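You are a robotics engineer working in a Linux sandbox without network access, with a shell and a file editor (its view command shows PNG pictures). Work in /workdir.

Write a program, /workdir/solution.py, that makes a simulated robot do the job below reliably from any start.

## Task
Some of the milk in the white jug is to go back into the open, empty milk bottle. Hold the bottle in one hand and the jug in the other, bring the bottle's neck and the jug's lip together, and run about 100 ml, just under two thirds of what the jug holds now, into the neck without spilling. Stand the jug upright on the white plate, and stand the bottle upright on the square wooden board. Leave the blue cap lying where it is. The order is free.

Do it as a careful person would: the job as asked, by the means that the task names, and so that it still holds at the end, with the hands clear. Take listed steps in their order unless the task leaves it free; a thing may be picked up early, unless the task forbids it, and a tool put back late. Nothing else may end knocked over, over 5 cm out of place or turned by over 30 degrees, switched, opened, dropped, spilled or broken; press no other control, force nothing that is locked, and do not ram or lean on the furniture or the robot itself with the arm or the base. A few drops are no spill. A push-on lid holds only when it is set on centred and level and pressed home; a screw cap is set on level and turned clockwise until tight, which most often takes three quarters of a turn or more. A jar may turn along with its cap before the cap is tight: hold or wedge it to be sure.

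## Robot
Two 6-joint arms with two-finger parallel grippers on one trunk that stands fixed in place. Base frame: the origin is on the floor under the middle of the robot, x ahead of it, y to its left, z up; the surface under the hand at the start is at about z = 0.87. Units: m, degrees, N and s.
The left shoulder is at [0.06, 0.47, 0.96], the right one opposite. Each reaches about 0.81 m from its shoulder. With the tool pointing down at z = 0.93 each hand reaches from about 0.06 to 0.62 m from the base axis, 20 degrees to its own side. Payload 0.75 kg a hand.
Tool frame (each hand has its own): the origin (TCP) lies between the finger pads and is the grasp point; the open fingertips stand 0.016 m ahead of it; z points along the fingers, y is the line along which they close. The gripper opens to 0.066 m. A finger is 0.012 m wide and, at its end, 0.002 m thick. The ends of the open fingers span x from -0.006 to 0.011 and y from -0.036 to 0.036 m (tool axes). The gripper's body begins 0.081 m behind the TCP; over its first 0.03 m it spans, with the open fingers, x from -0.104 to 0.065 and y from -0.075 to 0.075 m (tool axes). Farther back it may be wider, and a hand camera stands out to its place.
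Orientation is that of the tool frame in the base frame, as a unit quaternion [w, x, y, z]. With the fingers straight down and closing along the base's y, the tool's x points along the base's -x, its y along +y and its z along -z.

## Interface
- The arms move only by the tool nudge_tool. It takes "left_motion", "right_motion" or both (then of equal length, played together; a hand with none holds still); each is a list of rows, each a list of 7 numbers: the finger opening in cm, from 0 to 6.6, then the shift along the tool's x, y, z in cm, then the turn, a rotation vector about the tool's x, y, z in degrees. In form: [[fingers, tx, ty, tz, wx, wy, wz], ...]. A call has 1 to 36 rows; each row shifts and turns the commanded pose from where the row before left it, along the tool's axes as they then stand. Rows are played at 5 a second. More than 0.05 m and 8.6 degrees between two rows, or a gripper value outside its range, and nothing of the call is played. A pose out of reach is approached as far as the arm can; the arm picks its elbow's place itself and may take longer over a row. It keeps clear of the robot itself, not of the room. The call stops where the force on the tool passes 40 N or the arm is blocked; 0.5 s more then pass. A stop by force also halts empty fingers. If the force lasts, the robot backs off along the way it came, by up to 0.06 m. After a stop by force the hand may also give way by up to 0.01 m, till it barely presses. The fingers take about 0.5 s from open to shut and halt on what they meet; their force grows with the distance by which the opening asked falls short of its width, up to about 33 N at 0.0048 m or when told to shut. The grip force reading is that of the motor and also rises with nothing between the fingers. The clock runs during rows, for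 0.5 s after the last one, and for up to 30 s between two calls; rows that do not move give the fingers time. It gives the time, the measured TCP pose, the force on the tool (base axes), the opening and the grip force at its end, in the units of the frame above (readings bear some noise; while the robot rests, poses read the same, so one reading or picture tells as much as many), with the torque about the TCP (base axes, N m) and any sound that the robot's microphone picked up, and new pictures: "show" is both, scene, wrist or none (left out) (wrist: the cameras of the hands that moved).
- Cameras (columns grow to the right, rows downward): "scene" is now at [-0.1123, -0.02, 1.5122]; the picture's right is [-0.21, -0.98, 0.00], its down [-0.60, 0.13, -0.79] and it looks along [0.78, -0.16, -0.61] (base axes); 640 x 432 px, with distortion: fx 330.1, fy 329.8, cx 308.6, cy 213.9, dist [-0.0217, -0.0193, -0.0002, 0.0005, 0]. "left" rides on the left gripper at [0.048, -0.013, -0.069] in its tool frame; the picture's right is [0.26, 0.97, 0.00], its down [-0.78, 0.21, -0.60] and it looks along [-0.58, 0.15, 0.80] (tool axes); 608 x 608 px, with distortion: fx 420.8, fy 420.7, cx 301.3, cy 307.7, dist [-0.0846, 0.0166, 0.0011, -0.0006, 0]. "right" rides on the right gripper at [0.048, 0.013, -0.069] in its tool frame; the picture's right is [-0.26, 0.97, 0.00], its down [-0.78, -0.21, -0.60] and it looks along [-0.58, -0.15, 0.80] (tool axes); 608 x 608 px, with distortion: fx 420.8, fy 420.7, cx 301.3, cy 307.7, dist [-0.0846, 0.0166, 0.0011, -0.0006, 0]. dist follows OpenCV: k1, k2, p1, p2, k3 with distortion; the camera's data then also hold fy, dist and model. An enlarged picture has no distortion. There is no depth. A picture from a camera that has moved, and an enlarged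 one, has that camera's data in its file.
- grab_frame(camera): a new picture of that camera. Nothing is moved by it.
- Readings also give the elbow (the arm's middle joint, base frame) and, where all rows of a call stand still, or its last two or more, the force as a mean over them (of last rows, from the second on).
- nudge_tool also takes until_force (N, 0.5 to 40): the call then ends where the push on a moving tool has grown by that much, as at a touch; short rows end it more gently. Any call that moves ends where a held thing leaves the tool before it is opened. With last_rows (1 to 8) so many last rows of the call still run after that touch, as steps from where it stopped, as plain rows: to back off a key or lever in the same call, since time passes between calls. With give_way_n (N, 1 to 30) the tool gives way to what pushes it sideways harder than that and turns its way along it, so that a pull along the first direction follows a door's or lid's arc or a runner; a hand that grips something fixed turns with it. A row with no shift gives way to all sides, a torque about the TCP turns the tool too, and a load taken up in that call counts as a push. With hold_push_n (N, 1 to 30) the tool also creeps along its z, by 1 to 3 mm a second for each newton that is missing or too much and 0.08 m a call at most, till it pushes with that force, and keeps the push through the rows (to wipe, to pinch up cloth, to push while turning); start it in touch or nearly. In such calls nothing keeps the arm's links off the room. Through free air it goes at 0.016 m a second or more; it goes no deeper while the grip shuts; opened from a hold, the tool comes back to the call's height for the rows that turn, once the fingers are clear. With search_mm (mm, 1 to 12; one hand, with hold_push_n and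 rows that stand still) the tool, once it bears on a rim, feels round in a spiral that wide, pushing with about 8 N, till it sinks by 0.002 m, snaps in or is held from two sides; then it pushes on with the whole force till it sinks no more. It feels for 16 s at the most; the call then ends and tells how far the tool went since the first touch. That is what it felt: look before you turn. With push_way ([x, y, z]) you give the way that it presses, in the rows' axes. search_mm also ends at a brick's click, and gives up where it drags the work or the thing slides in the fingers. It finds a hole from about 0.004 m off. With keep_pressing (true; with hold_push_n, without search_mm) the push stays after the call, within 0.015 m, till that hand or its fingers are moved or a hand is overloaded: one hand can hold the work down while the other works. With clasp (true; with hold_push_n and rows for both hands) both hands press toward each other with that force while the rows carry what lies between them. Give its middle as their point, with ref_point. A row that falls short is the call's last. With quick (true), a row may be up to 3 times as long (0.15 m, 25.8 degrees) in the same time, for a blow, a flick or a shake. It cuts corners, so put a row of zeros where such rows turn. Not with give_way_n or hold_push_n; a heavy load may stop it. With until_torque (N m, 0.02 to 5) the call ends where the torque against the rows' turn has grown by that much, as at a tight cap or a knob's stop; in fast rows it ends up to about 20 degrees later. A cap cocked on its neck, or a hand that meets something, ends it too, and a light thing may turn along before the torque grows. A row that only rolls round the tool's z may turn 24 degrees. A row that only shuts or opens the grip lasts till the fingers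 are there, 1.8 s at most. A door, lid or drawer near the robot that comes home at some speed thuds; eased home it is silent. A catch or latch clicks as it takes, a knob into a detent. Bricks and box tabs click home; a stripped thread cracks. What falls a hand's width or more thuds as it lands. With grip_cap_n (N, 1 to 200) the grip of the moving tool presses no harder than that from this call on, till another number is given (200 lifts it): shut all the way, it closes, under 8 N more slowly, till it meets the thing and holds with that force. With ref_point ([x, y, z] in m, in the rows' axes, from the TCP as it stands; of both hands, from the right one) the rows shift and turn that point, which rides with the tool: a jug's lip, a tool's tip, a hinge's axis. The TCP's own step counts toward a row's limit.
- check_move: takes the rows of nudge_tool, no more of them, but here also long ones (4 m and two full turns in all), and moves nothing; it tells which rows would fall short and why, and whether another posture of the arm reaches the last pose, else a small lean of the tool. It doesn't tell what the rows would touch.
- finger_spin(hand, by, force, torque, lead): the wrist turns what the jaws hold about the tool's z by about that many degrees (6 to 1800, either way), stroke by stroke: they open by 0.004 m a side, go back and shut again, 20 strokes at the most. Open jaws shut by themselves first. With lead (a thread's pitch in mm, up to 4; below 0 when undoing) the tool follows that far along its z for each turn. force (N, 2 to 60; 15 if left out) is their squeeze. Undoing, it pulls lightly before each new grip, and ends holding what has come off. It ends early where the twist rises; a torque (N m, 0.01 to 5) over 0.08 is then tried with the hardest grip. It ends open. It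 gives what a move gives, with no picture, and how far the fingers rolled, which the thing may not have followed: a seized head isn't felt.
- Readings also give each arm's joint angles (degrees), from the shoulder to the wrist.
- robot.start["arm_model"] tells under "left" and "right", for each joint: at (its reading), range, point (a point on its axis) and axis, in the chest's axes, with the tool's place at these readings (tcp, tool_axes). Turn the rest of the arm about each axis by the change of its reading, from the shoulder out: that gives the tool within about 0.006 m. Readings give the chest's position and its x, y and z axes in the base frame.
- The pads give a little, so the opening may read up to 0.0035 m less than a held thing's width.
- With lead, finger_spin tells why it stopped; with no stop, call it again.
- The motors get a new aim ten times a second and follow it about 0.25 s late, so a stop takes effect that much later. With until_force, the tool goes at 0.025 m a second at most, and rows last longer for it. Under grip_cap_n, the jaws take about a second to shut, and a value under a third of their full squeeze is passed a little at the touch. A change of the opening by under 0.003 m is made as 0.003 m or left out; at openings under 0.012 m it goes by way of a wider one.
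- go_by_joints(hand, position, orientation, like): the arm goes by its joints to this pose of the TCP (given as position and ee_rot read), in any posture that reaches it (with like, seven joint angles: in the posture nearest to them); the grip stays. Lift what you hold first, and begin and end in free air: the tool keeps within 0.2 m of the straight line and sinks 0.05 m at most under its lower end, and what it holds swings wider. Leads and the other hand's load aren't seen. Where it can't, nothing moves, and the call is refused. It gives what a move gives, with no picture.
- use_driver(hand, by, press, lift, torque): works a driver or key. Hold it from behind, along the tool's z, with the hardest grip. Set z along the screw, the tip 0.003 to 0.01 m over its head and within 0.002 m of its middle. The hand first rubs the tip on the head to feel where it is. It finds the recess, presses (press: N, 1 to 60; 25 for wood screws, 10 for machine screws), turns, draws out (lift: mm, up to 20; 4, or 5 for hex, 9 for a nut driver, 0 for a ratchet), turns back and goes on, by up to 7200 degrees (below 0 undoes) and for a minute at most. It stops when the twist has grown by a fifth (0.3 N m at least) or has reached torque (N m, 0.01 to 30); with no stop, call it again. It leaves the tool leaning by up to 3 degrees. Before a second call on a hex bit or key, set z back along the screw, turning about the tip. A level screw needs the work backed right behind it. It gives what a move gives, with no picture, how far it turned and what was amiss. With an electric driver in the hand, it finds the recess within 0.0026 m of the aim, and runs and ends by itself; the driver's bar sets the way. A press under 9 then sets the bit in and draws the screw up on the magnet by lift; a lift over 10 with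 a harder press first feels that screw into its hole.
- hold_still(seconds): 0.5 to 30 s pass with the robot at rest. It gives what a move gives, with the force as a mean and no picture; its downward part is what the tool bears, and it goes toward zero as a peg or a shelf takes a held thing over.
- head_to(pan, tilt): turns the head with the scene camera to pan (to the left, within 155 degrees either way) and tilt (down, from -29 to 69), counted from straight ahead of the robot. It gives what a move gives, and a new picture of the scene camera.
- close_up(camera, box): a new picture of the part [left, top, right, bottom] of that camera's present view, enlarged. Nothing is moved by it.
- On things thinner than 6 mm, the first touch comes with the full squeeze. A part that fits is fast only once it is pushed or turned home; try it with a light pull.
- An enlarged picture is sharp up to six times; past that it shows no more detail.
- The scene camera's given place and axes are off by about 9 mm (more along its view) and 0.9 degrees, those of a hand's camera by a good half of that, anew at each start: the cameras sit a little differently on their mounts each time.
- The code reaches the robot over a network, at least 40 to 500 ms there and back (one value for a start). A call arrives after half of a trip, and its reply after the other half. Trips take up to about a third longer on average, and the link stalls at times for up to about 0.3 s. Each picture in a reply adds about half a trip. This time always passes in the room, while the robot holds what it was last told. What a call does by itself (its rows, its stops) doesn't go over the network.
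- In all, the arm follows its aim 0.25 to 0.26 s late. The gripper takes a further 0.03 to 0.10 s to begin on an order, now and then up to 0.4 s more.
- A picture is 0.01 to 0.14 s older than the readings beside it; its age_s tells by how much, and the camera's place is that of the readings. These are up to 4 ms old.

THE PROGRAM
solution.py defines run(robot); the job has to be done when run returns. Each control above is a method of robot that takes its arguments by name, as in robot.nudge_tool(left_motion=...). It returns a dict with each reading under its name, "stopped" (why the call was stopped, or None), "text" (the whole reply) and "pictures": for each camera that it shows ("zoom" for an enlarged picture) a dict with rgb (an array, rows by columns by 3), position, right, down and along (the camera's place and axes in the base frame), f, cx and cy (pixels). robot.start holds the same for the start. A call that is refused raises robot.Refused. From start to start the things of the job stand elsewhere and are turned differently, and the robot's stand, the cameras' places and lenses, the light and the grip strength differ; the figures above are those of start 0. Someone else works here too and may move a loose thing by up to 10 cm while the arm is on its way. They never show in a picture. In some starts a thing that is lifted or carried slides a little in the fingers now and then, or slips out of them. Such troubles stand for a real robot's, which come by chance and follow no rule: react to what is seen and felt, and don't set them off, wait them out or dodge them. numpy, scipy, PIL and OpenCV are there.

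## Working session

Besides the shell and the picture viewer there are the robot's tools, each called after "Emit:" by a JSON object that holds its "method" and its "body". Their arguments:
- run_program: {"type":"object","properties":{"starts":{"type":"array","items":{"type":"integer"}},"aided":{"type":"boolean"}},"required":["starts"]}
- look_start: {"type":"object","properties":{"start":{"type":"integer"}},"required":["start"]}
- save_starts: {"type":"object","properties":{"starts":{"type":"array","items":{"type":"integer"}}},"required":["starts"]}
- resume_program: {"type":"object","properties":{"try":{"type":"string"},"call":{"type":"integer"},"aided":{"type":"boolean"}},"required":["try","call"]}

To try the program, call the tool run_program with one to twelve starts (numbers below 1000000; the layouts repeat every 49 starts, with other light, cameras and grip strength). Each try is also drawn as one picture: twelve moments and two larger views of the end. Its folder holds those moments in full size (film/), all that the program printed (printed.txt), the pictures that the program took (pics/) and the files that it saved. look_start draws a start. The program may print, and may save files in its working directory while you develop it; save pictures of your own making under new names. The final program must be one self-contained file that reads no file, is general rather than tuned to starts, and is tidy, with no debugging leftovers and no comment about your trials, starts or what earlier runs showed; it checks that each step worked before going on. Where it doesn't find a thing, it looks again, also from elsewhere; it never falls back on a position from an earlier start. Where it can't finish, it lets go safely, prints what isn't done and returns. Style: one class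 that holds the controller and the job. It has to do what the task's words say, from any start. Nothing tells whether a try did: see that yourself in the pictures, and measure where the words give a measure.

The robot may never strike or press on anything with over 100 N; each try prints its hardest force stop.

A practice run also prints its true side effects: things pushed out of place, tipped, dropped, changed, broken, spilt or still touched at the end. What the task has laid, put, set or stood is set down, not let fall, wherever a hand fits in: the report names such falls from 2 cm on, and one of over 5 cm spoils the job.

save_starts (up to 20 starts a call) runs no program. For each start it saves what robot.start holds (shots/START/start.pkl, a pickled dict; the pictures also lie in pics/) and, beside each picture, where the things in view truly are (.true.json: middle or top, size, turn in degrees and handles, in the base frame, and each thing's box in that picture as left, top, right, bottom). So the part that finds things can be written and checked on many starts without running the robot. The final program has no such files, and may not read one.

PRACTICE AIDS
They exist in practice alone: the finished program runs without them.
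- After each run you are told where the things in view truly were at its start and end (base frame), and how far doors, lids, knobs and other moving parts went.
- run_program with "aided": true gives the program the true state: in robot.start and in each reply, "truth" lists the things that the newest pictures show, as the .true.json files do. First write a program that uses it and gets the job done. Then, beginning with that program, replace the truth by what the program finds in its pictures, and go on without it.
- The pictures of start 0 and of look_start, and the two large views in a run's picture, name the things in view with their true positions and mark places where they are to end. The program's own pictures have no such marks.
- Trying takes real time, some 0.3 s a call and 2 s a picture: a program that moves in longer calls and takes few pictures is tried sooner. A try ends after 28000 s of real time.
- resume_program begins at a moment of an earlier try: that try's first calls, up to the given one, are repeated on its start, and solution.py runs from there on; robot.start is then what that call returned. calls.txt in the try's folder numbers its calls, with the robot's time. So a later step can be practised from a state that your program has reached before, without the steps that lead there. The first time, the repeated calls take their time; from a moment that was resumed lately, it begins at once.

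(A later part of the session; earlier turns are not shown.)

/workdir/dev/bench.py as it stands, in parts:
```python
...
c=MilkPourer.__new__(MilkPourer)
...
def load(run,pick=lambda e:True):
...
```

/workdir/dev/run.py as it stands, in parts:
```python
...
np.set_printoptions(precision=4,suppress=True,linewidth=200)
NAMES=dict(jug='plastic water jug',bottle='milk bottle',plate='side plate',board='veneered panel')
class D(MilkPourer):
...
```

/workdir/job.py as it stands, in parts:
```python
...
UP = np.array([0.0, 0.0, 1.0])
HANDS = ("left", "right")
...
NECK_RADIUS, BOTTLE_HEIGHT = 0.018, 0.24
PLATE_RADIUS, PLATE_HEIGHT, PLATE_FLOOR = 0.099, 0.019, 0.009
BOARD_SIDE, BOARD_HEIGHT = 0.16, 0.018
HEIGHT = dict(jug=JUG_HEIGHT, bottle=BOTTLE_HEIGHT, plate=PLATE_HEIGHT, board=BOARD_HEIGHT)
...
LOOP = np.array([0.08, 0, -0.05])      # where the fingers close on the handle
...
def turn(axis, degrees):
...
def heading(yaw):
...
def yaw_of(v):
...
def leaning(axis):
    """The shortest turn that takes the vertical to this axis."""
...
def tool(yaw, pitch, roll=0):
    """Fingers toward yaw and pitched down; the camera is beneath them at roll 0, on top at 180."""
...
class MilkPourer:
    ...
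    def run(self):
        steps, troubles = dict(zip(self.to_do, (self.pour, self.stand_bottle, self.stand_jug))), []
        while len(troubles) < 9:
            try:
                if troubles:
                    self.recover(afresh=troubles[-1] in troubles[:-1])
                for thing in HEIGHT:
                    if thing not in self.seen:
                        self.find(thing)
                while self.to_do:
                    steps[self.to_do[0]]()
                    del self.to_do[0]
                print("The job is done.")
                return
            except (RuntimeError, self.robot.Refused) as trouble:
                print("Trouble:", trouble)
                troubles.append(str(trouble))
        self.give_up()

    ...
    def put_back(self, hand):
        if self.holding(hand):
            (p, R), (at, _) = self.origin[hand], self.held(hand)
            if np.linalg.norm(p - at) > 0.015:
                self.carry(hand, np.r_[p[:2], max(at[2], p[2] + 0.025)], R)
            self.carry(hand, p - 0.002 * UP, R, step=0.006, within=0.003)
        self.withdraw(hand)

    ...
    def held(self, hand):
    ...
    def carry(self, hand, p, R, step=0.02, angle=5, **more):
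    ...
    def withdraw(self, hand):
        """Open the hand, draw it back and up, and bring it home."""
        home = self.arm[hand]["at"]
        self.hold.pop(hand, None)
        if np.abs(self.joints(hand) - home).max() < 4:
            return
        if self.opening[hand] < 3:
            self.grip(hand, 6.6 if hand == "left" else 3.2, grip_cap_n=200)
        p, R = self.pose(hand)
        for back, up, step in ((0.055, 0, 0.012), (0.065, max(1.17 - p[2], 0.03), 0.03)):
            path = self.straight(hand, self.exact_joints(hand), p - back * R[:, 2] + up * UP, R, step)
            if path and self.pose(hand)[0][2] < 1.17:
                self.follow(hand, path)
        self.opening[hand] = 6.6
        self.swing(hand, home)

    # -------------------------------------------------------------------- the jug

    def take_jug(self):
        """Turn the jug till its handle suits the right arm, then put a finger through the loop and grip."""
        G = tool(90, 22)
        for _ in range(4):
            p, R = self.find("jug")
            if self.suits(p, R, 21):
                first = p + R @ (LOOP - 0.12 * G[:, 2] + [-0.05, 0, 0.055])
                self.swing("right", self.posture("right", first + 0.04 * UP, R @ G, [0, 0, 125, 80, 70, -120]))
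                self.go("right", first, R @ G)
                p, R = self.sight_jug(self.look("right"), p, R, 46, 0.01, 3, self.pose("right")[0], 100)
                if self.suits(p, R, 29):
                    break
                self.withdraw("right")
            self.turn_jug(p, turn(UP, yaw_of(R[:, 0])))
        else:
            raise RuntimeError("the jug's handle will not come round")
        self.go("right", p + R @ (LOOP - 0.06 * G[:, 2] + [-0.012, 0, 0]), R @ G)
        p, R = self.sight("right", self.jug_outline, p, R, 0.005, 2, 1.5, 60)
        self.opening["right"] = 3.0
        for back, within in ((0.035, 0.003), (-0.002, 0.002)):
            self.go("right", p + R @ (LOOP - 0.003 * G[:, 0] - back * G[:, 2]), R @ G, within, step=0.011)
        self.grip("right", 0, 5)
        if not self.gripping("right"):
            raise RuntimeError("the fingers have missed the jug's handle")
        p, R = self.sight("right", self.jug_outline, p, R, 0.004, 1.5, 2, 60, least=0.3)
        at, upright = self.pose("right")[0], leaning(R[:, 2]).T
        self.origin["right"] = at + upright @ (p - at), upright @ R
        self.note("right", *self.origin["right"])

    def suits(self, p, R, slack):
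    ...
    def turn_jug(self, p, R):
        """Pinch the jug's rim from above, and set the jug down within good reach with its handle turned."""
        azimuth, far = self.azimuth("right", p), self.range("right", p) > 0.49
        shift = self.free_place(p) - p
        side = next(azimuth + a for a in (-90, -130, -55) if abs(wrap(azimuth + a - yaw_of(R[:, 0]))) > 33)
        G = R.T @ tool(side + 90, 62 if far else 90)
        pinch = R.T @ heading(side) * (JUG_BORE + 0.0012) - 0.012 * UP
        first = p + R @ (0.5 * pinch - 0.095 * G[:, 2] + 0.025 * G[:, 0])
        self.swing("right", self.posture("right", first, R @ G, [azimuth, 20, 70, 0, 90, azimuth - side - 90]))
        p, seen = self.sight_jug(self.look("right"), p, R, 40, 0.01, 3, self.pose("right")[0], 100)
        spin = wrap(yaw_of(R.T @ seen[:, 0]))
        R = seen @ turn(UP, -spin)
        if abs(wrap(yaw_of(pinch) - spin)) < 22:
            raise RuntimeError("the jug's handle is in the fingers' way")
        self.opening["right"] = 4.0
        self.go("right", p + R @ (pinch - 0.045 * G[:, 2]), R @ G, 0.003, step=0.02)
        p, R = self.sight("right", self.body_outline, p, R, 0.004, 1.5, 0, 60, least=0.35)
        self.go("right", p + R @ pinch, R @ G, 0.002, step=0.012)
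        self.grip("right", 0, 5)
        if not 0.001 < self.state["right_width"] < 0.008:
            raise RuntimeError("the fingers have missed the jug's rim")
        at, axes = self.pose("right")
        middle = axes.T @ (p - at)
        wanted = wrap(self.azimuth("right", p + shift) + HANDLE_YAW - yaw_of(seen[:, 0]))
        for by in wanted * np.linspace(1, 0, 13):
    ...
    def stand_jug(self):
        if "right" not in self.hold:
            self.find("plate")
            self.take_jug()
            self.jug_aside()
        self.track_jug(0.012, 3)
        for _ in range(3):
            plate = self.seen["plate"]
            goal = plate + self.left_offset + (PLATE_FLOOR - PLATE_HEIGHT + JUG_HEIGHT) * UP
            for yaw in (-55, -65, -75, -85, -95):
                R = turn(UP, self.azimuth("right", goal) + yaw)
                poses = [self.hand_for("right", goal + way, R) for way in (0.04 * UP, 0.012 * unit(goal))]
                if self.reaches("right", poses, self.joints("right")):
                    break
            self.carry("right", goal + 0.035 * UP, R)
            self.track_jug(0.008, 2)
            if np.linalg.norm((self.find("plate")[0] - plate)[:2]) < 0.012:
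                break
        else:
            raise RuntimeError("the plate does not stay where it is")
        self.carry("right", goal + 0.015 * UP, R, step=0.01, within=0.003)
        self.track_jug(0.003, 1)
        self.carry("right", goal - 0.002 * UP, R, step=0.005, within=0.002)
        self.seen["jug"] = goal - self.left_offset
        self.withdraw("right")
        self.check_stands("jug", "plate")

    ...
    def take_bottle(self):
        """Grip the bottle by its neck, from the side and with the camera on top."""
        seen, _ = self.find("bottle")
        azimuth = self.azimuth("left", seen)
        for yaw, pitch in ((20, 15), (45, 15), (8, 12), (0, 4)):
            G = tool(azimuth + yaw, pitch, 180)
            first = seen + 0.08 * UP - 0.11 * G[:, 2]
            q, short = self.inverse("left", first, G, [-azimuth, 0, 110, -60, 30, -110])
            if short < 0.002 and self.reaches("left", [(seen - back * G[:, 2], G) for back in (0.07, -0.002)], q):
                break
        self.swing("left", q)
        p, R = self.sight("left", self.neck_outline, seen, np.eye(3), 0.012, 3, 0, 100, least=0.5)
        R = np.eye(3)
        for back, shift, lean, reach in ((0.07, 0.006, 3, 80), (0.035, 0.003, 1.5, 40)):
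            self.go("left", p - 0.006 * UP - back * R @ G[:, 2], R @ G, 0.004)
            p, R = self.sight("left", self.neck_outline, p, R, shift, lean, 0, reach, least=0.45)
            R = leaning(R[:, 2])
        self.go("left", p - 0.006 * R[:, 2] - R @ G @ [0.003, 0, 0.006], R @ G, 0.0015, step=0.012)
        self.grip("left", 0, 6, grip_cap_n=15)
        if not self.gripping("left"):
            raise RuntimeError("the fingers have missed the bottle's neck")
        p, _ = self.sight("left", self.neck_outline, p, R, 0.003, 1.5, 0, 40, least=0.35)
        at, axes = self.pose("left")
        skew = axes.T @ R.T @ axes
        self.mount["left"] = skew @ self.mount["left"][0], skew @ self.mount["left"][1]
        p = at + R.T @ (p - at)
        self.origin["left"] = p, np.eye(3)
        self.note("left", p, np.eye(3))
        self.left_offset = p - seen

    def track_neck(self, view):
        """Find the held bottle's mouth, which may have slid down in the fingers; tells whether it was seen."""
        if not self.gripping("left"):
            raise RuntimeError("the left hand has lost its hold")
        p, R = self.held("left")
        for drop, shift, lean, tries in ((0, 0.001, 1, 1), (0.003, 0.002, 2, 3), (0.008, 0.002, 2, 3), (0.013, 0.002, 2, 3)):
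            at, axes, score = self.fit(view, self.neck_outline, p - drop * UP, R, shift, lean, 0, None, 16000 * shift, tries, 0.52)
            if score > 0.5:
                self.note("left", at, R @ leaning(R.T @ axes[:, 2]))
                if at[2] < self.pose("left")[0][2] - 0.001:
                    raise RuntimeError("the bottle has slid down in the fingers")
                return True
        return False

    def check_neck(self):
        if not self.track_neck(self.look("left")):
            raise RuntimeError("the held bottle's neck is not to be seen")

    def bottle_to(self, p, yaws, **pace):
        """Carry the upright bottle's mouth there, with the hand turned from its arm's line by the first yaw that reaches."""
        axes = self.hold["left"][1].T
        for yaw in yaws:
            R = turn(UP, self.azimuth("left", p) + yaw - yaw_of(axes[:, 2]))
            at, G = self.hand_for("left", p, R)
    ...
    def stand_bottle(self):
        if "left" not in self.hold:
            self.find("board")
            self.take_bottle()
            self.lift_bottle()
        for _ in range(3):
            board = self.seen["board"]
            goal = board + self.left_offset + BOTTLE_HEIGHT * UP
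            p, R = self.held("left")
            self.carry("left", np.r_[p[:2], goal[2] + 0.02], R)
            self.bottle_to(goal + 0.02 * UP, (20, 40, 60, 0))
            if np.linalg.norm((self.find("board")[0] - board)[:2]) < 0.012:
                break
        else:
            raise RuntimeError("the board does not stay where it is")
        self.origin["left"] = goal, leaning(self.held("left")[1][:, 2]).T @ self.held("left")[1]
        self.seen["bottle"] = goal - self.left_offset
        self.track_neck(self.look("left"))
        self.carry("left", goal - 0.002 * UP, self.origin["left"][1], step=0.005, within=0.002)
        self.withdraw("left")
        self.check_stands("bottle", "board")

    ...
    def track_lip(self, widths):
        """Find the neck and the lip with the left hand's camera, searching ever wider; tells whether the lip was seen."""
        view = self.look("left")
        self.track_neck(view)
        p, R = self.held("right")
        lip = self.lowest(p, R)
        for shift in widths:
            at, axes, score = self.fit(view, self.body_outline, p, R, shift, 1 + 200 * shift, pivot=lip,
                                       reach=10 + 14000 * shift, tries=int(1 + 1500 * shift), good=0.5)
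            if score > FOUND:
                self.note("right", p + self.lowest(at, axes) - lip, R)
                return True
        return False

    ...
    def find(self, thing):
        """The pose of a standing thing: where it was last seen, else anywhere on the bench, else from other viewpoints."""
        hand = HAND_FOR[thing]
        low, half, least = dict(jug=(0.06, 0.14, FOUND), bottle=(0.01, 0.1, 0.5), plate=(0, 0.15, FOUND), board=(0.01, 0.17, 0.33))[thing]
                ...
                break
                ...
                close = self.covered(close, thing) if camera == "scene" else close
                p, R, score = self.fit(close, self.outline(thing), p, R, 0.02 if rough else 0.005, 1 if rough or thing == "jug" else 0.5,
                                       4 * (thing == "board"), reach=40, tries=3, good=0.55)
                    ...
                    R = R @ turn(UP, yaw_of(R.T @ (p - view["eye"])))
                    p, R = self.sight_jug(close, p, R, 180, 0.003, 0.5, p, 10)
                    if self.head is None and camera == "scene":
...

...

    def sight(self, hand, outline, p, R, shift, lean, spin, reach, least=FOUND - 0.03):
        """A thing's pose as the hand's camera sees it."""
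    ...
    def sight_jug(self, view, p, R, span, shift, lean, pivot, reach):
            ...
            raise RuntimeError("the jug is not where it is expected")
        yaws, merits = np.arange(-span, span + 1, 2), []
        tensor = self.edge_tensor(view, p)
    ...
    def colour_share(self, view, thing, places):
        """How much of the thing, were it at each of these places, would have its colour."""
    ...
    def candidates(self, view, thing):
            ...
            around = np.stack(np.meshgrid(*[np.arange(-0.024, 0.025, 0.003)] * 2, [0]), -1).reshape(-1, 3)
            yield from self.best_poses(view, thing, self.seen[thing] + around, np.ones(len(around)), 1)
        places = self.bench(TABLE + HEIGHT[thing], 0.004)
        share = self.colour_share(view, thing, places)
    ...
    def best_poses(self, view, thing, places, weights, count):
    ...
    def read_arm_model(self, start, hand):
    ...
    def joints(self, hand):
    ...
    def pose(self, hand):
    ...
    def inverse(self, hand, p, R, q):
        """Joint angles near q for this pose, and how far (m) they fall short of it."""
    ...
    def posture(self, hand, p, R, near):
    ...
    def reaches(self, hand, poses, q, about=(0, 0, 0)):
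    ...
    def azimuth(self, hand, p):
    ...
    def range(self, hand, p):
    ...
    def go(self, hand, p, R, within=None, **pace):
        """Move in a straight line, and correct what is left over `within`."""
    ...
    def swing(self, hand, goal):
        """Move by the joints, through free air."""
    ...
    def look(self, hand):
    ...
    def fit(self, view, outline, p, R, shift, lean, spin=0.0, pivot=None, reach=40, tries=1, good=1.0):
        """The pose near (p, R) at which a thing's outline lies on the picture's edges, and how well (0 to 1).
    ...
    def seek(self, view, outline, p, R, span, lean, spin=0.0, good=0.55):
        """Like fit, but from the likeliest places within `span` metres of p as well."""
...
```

View /workdir/dev/v.png

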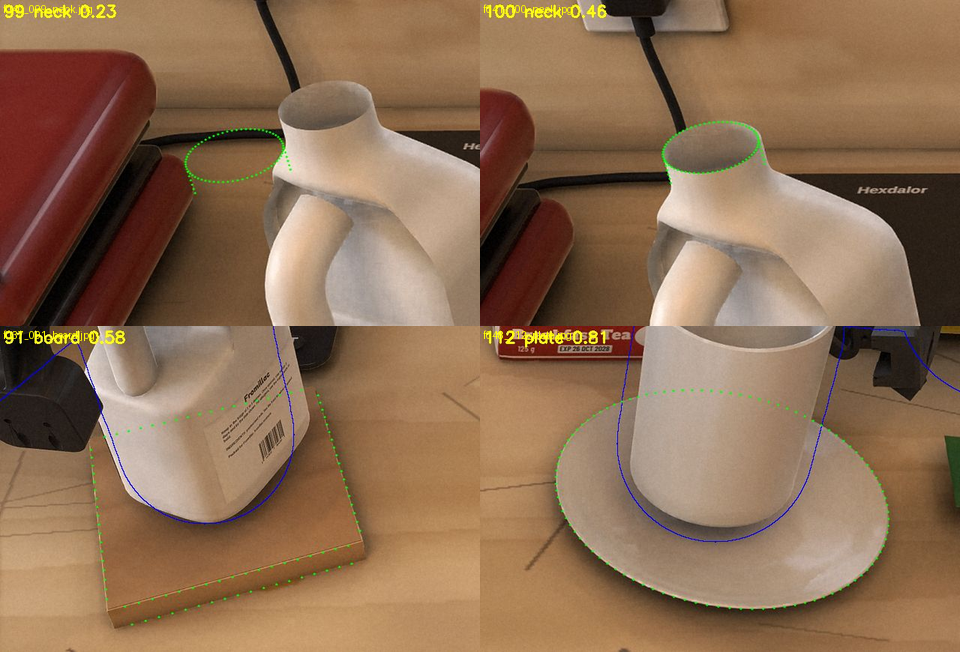

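```bash
cd /workdir; python - <<'E'
s=open('job.py').read()
def rep(a,b,cnt=1):
    global s
    assert s.count(a)>=1,a
    s=s.replace(a,b,cnt)
def between(a,b,new):
    global s
    i=s.index(a); j=s.index(b,i); s=s[:i]+new+s[j:]
rep("PLATE_RADIUS, PLATE_HEIGHT, PLATE_FLOOR = 0.099, 0.019, 0.009","PLATE_RADIUS, PLATE_HEIGHT, PLATE_FLOOR = 0.0997, 0.02, 0.006")
rep("BOARD_SIDE, BOARD_HEIGHT = 0.16, 0.018","BOARD_SIDE, BOARD_HEIGHT = 0.1595, 0.018")
between("        p, R = self.pose(hand)\n        for back, up, step in","        self.opening[hand] = 6.6",'''        p, R = self.pose(hand)
        if p[2] < 1.16:
            inward = -heading(self.azimuth(hand, p))
            for ways, step in (([-0.055 * R[:, 2] + up * UP for up in (0, 0.02)], 0.012),
                               ([-0.07 * R[:, 2] + max(1.16 - p[2], 0.04) * UP + k * inward for k in (0, 0.04, 0.08, 0.12)], 0.03)):
                way = next((way for way in ways if self.reaches(hand, [(p + way, R)], self.joints(hand))), None)
                if way is not None:
                    self.go(hand, p + way, R, step=step)
''')
between("        G = tool(90, 22)\n","        self.opening[\"right\"] = 3.0",'''        G = tool(90, 22)
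        for _ in range(4):
            p, R = self.find("jug")
            if self.suits(p, R, 21):
                first, steep = p + R @ [0.03, -0.115, 0.025], R @ tool(90, 45)
                self.swing("right", self.posture("right", first + 0.03 * UP, steep, [0, 0, 115, 60, 70, -100]))
                self.go("right", first, steep)
                p, R = self.sight_jug(p, R, 46)
                if self.suits(p, R, 31):
                    break
                self.withdraw("right")
            self.turn_jug(p, turn(UP, yaw_of(R[:, 0])))
        else:
            raise RuntimeError("the jug's handle will not come round")
        self.go("right", p + R @ (LOOP - 0.065 * G[:, 2] + [-0.012, 0, 0]), R @ G)
        p, R = self.sight("right", self.jug_outline, p, R, 0.006, 2.5, 1.5, 0.33)
''')
rep("""self.sight("right", self.jug_outline, p, R, 0.004, 1.5, 2, 60, least=0.3)""","""self.sight("right", self.jug_outline, p, R, 0.004, 1.5, 2, 0.28)""")
rep("""p, seen = self.sight_jug(self.look("right"), p, R, 40, 0.01, 3, self.pose("right")[0], 100)""","""p, seen = self.sight_jug(p, R, 40)""")
rep("""self.sight("right", self.body_outline, p, R, 0.004, 1.5, 0, 60, least=0.35)""","""self.sight("right", self.body_outline, p, R, 0.004, 1.5, 0, 0.33)""")
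between("""        p, R = self.sight("left", self.neck_outline, seen""","""        self.go("left", p - 0.006 * R[:, 2]""",'''        p, _ = self.sight("left", self.neck_outline, seen, np.eye(3), 0.05, 4, 0, 0.47)
        R = np.eye(3)
        for back, span, lean in ((0.07, 0.02, 4), (0.035, 0.003, 1.5)):
            self.go("left", p - 0.006 * UP - back * R @ G[:, 2], R @ G, 0.004)
            p, R = self.sight("left", self.neck_outline, p, R, span, lean, 0, 0.45)
            R = leaning(R[:, 2])
''')
rep("""self.sight("left", self.neck_outline, p, R, 0.003, 1.5, 0, 40, least=0.35)""","""self.sight("left", self.neck_outline, p, R, 0.003, 1.5, 0, 0.35)""")
rep("""                if at[2] < self.pose("left")[0][2] - 0.001:
                    raise RuntimeError("the bottle has slid down in the fingers")
""","")
rep('''            raise RuntimeError("the held bottle's neck is not to be seen")
''','''            raise RuntimeError("the held bottle's neck is not to be seen")
        self.check_slide()

    def check_slide(self):
        if self.held("left")[0][2] < self.pose("left")[0][2] + 0.0015:
            raise RuntimeError("the bottle has slid down in the fingers")
''')
rep("""        self.track_neck(view)
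        p, R = self.held("right")""","""        self.track_neck(view)
        self.check_slide()
        p, R = self.held("right")""")
rep("""self.carry("left", goal - 0.002 * UP, self.origin["left"][1], step=0.005, within=0.002)""","""self.carry("left", goal - 0.003 * UP, self.origin["left"][1], step=0.005)""")
rep("""self.carry("right", goal - 0.002 * UP, R, step=0.005, within=0.002)""","""self.carry("right", goal - 0.003 * UP, R, step=0.005)""")
rep("""self.carry(hand, p - 0.002 * UP, R, step=0.006, within=0.003)""","""self.carry(hand, p - 0.003 * UP, R, step=0.006)""")
rep("""p, R = self.sight_jug(close, p, R, 180, 0.003, 0.5, p, 10)""","""p, R = self.with_handle(close, p, R, 180)""")
rep("0.02 if rough else 0.005,","0.02 if rough else 0.008,")
between("    def sight(self","        yaws, merits = np.arange",'''    def sight(self, hand, outline, p, R, span, lean, spin, least, view=None):
        """A thing's pose as the hand's camera sees it, within about `span` metres of where it is expected."""
        view = view or self.look(hand)
        if span > 0.01:
            p, R, score = self.seek(view, outline, p, R, span, lean, spin)
        else:
            p, R, score = self.fit(view, outline, p, R, span, lean, spin, self.pose(hand)[0], 13000 * span, 8, 0.55)
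        if score < least:
            raise RuntimeError("the %s hand's camera does not see what it expects" % hand)
        return p, R

    def sight_jug(self, p, R, slack):
        view = self.look("right")
        return self.with_handle(view, *self.sight("right", self.body_outline, p, R, 0.05, 4, 0, 0.38, view), slack)

    def with_handle(self, view, p, R, span):
        """The jug's pose, its handle being sought within `span` degrees; one that does not show is behind the jug."""
''')
rep("""            yield from self.best_poses(view, thing, self.seen[thing] + around, np.ones(len(around)), 1)
""","""            weights = self.colour_share(view, thing, self.seen[thing] + around) ** 2 / (1 + (around ** 2).sum(1) / 0.03 ** 2)
            yield from self.best_poses(view, thing, self.seen[thing] + around, weights, 1)
""")
open('job.py','w').write(s)
E
cat > dev/t3.py <<'E'
# reachability of first look + grip over jug places / yaws
from bench import *
import pickle
st=pickle.load(open('/workdir/shots/0/start.pkl','rb')); c.state=st; c.arm={h:c.read_arm_model(st,h) for h in HANDS}
print(c.arm['right']['range'].tolist())
G=tool(90,22); sh=c.arm['right']['point'][0]
for d in (0.29,0.32,0.36,0.42,0.48,0.54):
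  row=''
  for az in (20,50):
    for y in (-88,-78,-57,-36,-26):
      p=np.r_[sh[:2],1.0]+d*heading(az); R=turn(UP,az+y); first,steep=p+R@[0.03,-0.115,0.025],R@tool(90,45)
      q,short=c.inverse('right',first+0.03*UP,steep,[0,0,115,60,70,-100])
      ok=[short<0.004]+[c.reaches('right',P,q) for P in ([(first,steep)],[(first,steep),(p+R@(LOOP-0.065*G[:,2]+[-0.012,0,0]),R@G)],[(first,steep),(p+R@(LOOP-0.065*G[:,2]+[-0.012,0,0]),R@G),(p+R@LOOP,R@G),(p+R@LOOP+0.06*UP,R@G)])]
      row+=''.join('.x'[not o] for o in ok)+' '
    row+='| '
  print(d,row,np.round(q))
E
cd dev; python t3.py
```

```text
[[-175.0, 175.0], [-104.0, 70.0], [2.0, 178.0], [-175.0, 175.0], [-105.0, 126.0], [-175.0, 175.0]]
0.29 .... .... .... .... .... | .... .... .... .... .... |  [   0.   -6.  110.   41.   97. -116.]
0.32 .... .... .... .... .... | .... .... .... .... .... |  [   4.   -3.  105.   42.   95. -113.]
0.36 .... .... .... .... .... | .... .... .... .... .... |  [   8.    3.   99.   43.   92. -109.]
0.42 .... .... .... .... .... | .... .... .... .... .... |  [  14.   11.   87.   44.   91. -103.]
0.48 .... .... .... .... .... | .... .... .... .... .... |  [ 18.  21.  73.  45.  91. -97.]
0.54 .... .... .... .... .... | .... .... .... .... .... |  [ 22.  34.  52.  45.  94. -89.]
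```

```bash
cd /workdir; sed -i 's/while len(troubles) < 9:/while len(troubles) < PATIENCE:/; s/^FOUND = 0.42 .*/&\nPATIENCE = 9                           # how many setbacks end the job/' job.py; sed -i 's/^NAMES=dict/job.PATIENCE=3\nNAMES=dict/' dev/run.py; python -c "import sys; sys.path.insert(0,'dev'); import run"
```

```text
(no output)
```

Emit:
{"method": "run_program", "body": {"starts": [9,47,21,5,31], "aided": true}}

```text
start 9: the program ran to its end; ended at 186 s after 149 calls; force stops 0; side effects: none; picture: runs/026_start9/film.png
truly, at the start (base frame, m): milk bottle middle [0.517, -0.153, 0.991], turned -164.0 degrees; plastic water jug middle [0.398, -0.332, 0.935], turned 116.0 degrees; side plate middle [0.731, -0.298, 0.88], turned -3.0 degrees; veneered panel middle [0.43, 0.116, 0.879], turned 91.0 degrees; dish cloth middle [0.432, -0.568, 0.871], its own corners [[0.526, -0.667, 0.871], [0.532, -0.479, 0.871], [0.344, -0.472, 0.871], [0.338, -0.66, 0.871]], 100% lying open; sandwich press switch middle [0.579, 0.39, 0.898], turned to -7.0 degrees (shut -7.0, open 7.0); packet of digestives middle [0.619, -0.58, 0.903], turned -100.0 degrees; sandwich press plate middle [0.693, 0.5, 0.963], turned to -0.0 degrees (shut 0.0, open 100.0)
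truly, at the end (base frame, m): milk bottle middle [0.425, 0.114, 1.009], turned -145.0 degrees; plastic water jug middle [0.744, -0.314, 0.941], turned -56.0 degrees; side plate middle [0.731, -0.298, 0.88], turned -3.0 degrees; veneered panel middle [0.43, 0.116, 0.879], turned 91.0 degrees; dish cloth middle [0.432, -0.568, 0.871], its own corners [[0.526, -0.667, 0.871], [0.532, -0.479, 0.871], [0.344, -0.472, 0.871], [0.338, -0.66, 0.871]], 100% lying open; sandwich press switch middle [0.579, 0.39, 0.898], turned to -7.0 degrees (shut -7.0, open 7.0); packet of digestives middle [0.619, -0.58, 0.903], turned -100.0 degrees; sandwich press plate middle [0.693, 0.5, 0.963], turned to -0.0 degrees (shut 0.0, open 100.0)
truly, parts that move: sandwich press switch turns from -7 (shut) to 7 (open) degrees: -7 at the start, -7 to -7 on the way, -7 at the end; sandwich press plate turns from 0 (shut) to 100 (open) degrees: -0 at the start, -0 to -0 on the way, -0 at the end; radio volume knob turns from 0 (shut) to 270 (open) degrees: 0 at the start, 0 to 0 on the way, 0 at the end; radio tuning knob turns from 0 (shut) to 270 (open) degrees: 0 at the start, 0 to 0 on the way, 0 at the end; kitchen scale tare button slides from 0 (shut) to 2 (open) mm: -0 at the start, -0 to -0 on the way, -0 at the end
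Trouble: the left hand cannot reach [ 0.53 -0.14  1.11]
full 170
Poured 98 of 270 ml.
The bottle stands 7 mm from the middle of the board.
The jug stands 3 mm from the middle of the plate.
The job is done.

start 47: the program ran to its end; ended at 180 s after 121 calls; force stops 1, the hardest at 40 N; side effects: none; picture: runs/026_start47/film.png
truly, at the start (base frame, m): milk bottle middle [0.505, 0.181, 0.991], turned -152.0 degrees; plastic water jug middle [0.429, 0.004, 0.935], turned 119.0 degrees; side plate middle [0.62, -0.023, 0.88], turned 90.0 degrees; veneered panel middle [0.406, 0.382, 0.879], turned -121.0 degrees; dish cloth middle [0.382, -0.518, 0.871], its own corners [[0.476, -0.617, 0.871], [0.482, -0.429, 0.871], [0.294, -0.422, 0.871], [0.288, -0.61, 0.871]], 100% lying open; sandwich press switch middle [0.529, 0.44, 0.898], turned to -7.0 degrees (shut -7.0, open 7.0); packet of digestives middle [0.569, -0.53, 0.903], turned -100.0 degrees; sandwich press plate middle [0.643, 0.55, 0.963], turned to -0.0 degrees (shut 0.0, open 100.0); sandwich press middle [0.666, 0.55, 0.904], turned -90.0 degrees
truly, at the end (base frame, m): milk bottle middle [0.409, 0.38, 1.009], turned -132.0 degrees; plastic water jug middle [0.64, -0.032, 0.941], turned -31.0 degrees; side plate middle [0.62, -0.023, 0.88], turned 90.0 degrees; veneered panel middle [0.406, 0.382, 0.879], turned -121.0 degrees; dish cloth middle [0.382, -0.518, 0.871], its own corners [[0.476, -0.617, 0.871], [0.482, -0.429, 0.871], [0.294, -0.422, 0.871], [0.288, -0.61, 0.871]], 100% lying open; packet of digestives middle [0.569, -0.53, 0.903], turned -100.0 degrees; sandwich press plate middle [0.643, 0.55, 0.963], turned to -0.0 degrees (shut 0.0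, open 100.0); sandwich press middle [0.666, 0.55, 0.904], turned -90.0 degrees
truly, parts that move: sandwich press switch turns from -7 (shut) to 7 (open) degrees: -7 at the start, -7 to -7 on the way, -7 at the end; sandwich press plate turns from 0 (shut) to 100 (open) degrees: -0 at the start, -0 to -0 on the way, -0 at the end; kitchen scale tare button slides from 0 (shut) to 2 (open) mm: -0 at the start, -0 to -0 on the way, -0 at the end; radio volume knob turns from 0 (shut) to 270 (open) degrees: 0 at the start, 0 to 0 on the way, 0 at the end; radio tuning knob turns from 0 (shut) to 270 (open) degrees: 0 at the start, 0 to 0 on the way, 0 at the end
   ! STOP 25 stopped in row 1 (right hand): the force on the tool passed its limit at 40 N (the readings are from after the stop); the commanded pose is now the me
Trouble: the right hand was stopped: stopped in row 1 (right hand): the force on the tool passed its limit at 40 N (the readings are from after the stop); the commanded pose is now the measured one
full 172
Poured 100 of 272 ml.
The bottle stands 4 mm from the middle of the board.
The jug stands 4 mm from the middle of the plate.
The job is done.

start 21: the program ran to its end; ended at 173 s after 121 calls; force stops 0; side effects: none; picture: runs/026_start21/film.png
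truly, at the start (base frame, m): milk bottle middle [0.332, 0.139, 0.991], turned -18.0 degrees; plastic water jug middle [0.409, -0.121, 0.935], turned 85.0 degrees; side plate middle [0.604, -0.093, 0.88], turned 82.0 degrees; veneered panel middle [0.386, 0.409, 0.879], turned 0.0 degrees; dish cloth middle [0.382, -0.518, 0.871], its own corners [[0.476, -0.617, 0.871], [0.482, -0.429, 0.871], [0.294, -0.422, 0.871], [0.288, -0.61, 0.871]], 100% lying open; sandwich press switch middle [0.529, 0.44, 0.898], turned to -7.0 degrees (shut -7.0, open 7.0); packet of digestives middle [0.569, -0.53, 0.903], turned -100.0 degrees; sandwich press plate middle [0.643, 0.55, 0.963], turned to -0.0 degrees (shut 0.0, open 100.0); sandwich press middle [0.666, 0.55, 0.904], turned -90.0 degrees
truly, at the end (base frame, m): milk bottle middle [0.376, 0.403, 1.009], turned 24.0 degrees; plastic water jug middle [0.62, -0.094, 0.941], turned -15.0 degrees; side plate middle [0.604, -0.093, 0.88], turned 82.0 degrees; veneered panel middle [0.386, 0.409, 0.879], turned 0.0 degrees; dish cloth middle [0.382, -0.518, 0.871], its own corners [[0.476, -0.617, 0.871], [0.482, -0.429, 0.871], [0.294, -0.422, 0.871], [0.288, -0.61, 0.871]], 100% lying open; sandwich press switch middle [0.529, 0.44, 0.898], turned to -7.0 degrees (shut -7.0, open 7.0); packet of digestives middle [0.569, -0.53, 0.903], turned -100.0 degrees; sandwich press plate middle [0.643, 0.55, 0.963], turned to -0.0 degrees (shut 0.0, open 100.0); sandwich press middle [0.666, 0.55, 0.904], turned -90.0 degrees
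truly, parts that move: sandwich press switch turns from -7 (shut) to 7 (open) degrees: -7 at the start, -7 to -7 on the way, -7 at the end; sandwich press plate turns from 0 (shut) to 100 (open) degrees: -0 at the start, -0 to -0 on the way, -0 at the end; kitchen scale tare button slides from 0 (shut) to 2 (open) mm: -0 at the start, -0 to -0 on the way, -0 at the end; radio volume knob turns from 0 (shut) to 270 (open) degrees: 0 at the start, 0 to 0 on the way, 0 at the end; radio tuning knob turns from 0 (shut) to 270 (open) degrees: 0 at the start, 0 to 0 on the way, 0 at the end
full 173
Poured 100 of 273 ml.
The bottle stands 11 mm from the middle of the board.
The jug stands 4 mm from the middle of the plate.
The job is done.

start 5: the program ran to its end; ended at 186 s after 116 calls; force stops 0; side effects: none; picture: runs/026_start5/film.png
truly, at the start (base frame, m): milk bottle middle [0.424, 0.018, 0.991], turned -18.0 degrees; plastic water jug middle [0.483, -0.161, 0.935], turned -107.0 degrees; side plate middle [0.67, -0.205, 0.88], turned 90.0 degrees; veneered panel middle [0.394, 0.215, 0.879], turned -107.0 degrees; dish cloth middle [0.432, -0.618, 0.871], its own corners [[0.526, -0.717, 0.871], [0.532, -0.529, 0.871], [0.344, -0.522, 0.871], [0.338, -0.71, 0.871]], 100% lying open; sandwich press switch middle [0.579, 0.34, 0.898], turned to -7.0 degrees (shut -7.0, open 7.0); packet of digestives middle [0.619, -0.63, 0.903], turned -100.0 degrees; sandwich press plate middle [0.693, 0.45, 0.963], turned to -0.0 degrees (shut 0.0, open 100.0)
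truly, at the end (base frame, m): milk bottle middle [0.406, 0.211, 1.009], turned -1.0 degrees; plastic water jug middle [0.685, -0.215, 0.941], turned -34.0 degrees; side plate middle [0.67, -0.205, 0.88], turned 90.0 degrees; veneered panel middle [0.394, 0.215, 0.879], turned -107.0 degrees; dish cloth middle [0.432, -0.618, 0.871], its own corners [[0.526, -0.717, 0.871], [0.532, -0.529, 0.871], [0.344, -0.522, 0.871], [0.338, -0.71, 0.871]], 100% lying open; sandwich press plate middle [0.693, 0.45, 0.963], turned to -0.0 degrees (shut 0.0, open 100.0); packet of digestives middle [0.619, -0.63, 0.903], turned -100.0 degrees
truly, parts that move: sandwich press switch turns from -7 (shut) to 7 (open) degrees: -7 at the start, -7 to -7 on the way, -7 at the end; sandwich press plate turns from 0 (shut) to 100 (open) degrees: -0 at the start, -0 to -0 on the way, -0 at the end; kitchen scale tare button slides from 0 (shut) to 2 (open) mm: -0 at the start, -0 to -0 on the way, -0 at the end; radio volume knob turns from 0 (shut) to 270 (open) degrees: 0 at the start, 0 to 0 on the way, 0 at the end; radio tuning knob turns from 0 (shut) to 270 (open) degrees: 0 at the start, 0 to 0 on the way, 0 at the end
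full 171
Poured 99 of 271 ml.
The bottle stands 12 mm from the middle of the board.
The jug stands 2 mm from the middle of the plate.
The job is done.

start 31: the program ran to its end; ended at 169 s after 121 calls; force stops 0; side effects: none; picture: runs/026_start31/film.png
truly, at the start (base frame, m): milk bottle middle [0.564, 0.153, 0.991], turned -154.0 degrees; plastic water jug middle [0.448, -0.17, 0.935], turned 30.0 degrees; side plate middle [0.661, -0.046, 0.88], turned 87.0 degrees; veneered panel middle [0.389, 0.459, 0.879], turned 80.0 degrees; dish cloth middle [0.432, -0.468, 0.871], its own corners [[0.526, -0.567, 0.871], [0.532, -0.379, 0.871], [0.344, -0.372, 0.871], [0.338, -0.56, 0.871]], 100% lying open; sandwich press switch middle [0.579, 0.49, 0.898], turned to -7.0 degrees (shut -7.0, open 7.0); packet of digestives middle [0.619, -0.48, 0.903], turned -100.0 degrees
truly, at the end (base frame, m): milk bottle middle [0.392, 0.46, 1.009], turned -119.0 degrees; plastic water jug middle [0.675, -0.063, 0.941], turned -50.0 degrees; side plate middle [0.661, -0.046, 0.88], turned 87.0 degrees; veneered panel middle [0.389, 0.459, 0.879], turned 80.0 degrees; dish cloth middle [0.432, -0.468, 0.871], its own corners [[0.526, -0.567, 0.871], [0.532, -0.379, 0.871], [0.344, -0.372, 0.871], [0.338, -0.56, 0.871]], 100% lying open; sandwich press switch middle [0.579, 0.49, 0.898], turned to -7.0 degrees (shut -7.0, open 7.0); packet of digestives middle [0.619, -0.48, 0.903], turned -100.0 degrees
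truly, parts that move: sandwich press switch turns from -7 (shut) to 7 (open) degrees: -7 at the start, -7 to -7 on the way, -7 at the end; radio volume knob turns from 0 (shut) to 270 (open) degrees: 0 at the start, 0 to 0 on the way, 0 at the end; radio tuning knob turns from 0 (shut) to 270 (open) degrees: 0 at the start, 0 to 0 on the way, 0 at the end; kitchen scale tare button slides from 0 (shut) to 2 (open) mm: -0 at the start, -0 to -0 on the way, -0 at the end; sandwich press plate turns from 0 (shut) to 100 (open) degrees: -0 at the start, -0 to -0 on the way, -0 at the end
full 172
Poured 102 of 272 ml.
The bottle stands 2 mm from the middle of the board.
The jug stands 4 mm from the middle of the plate.
The job is done.
```

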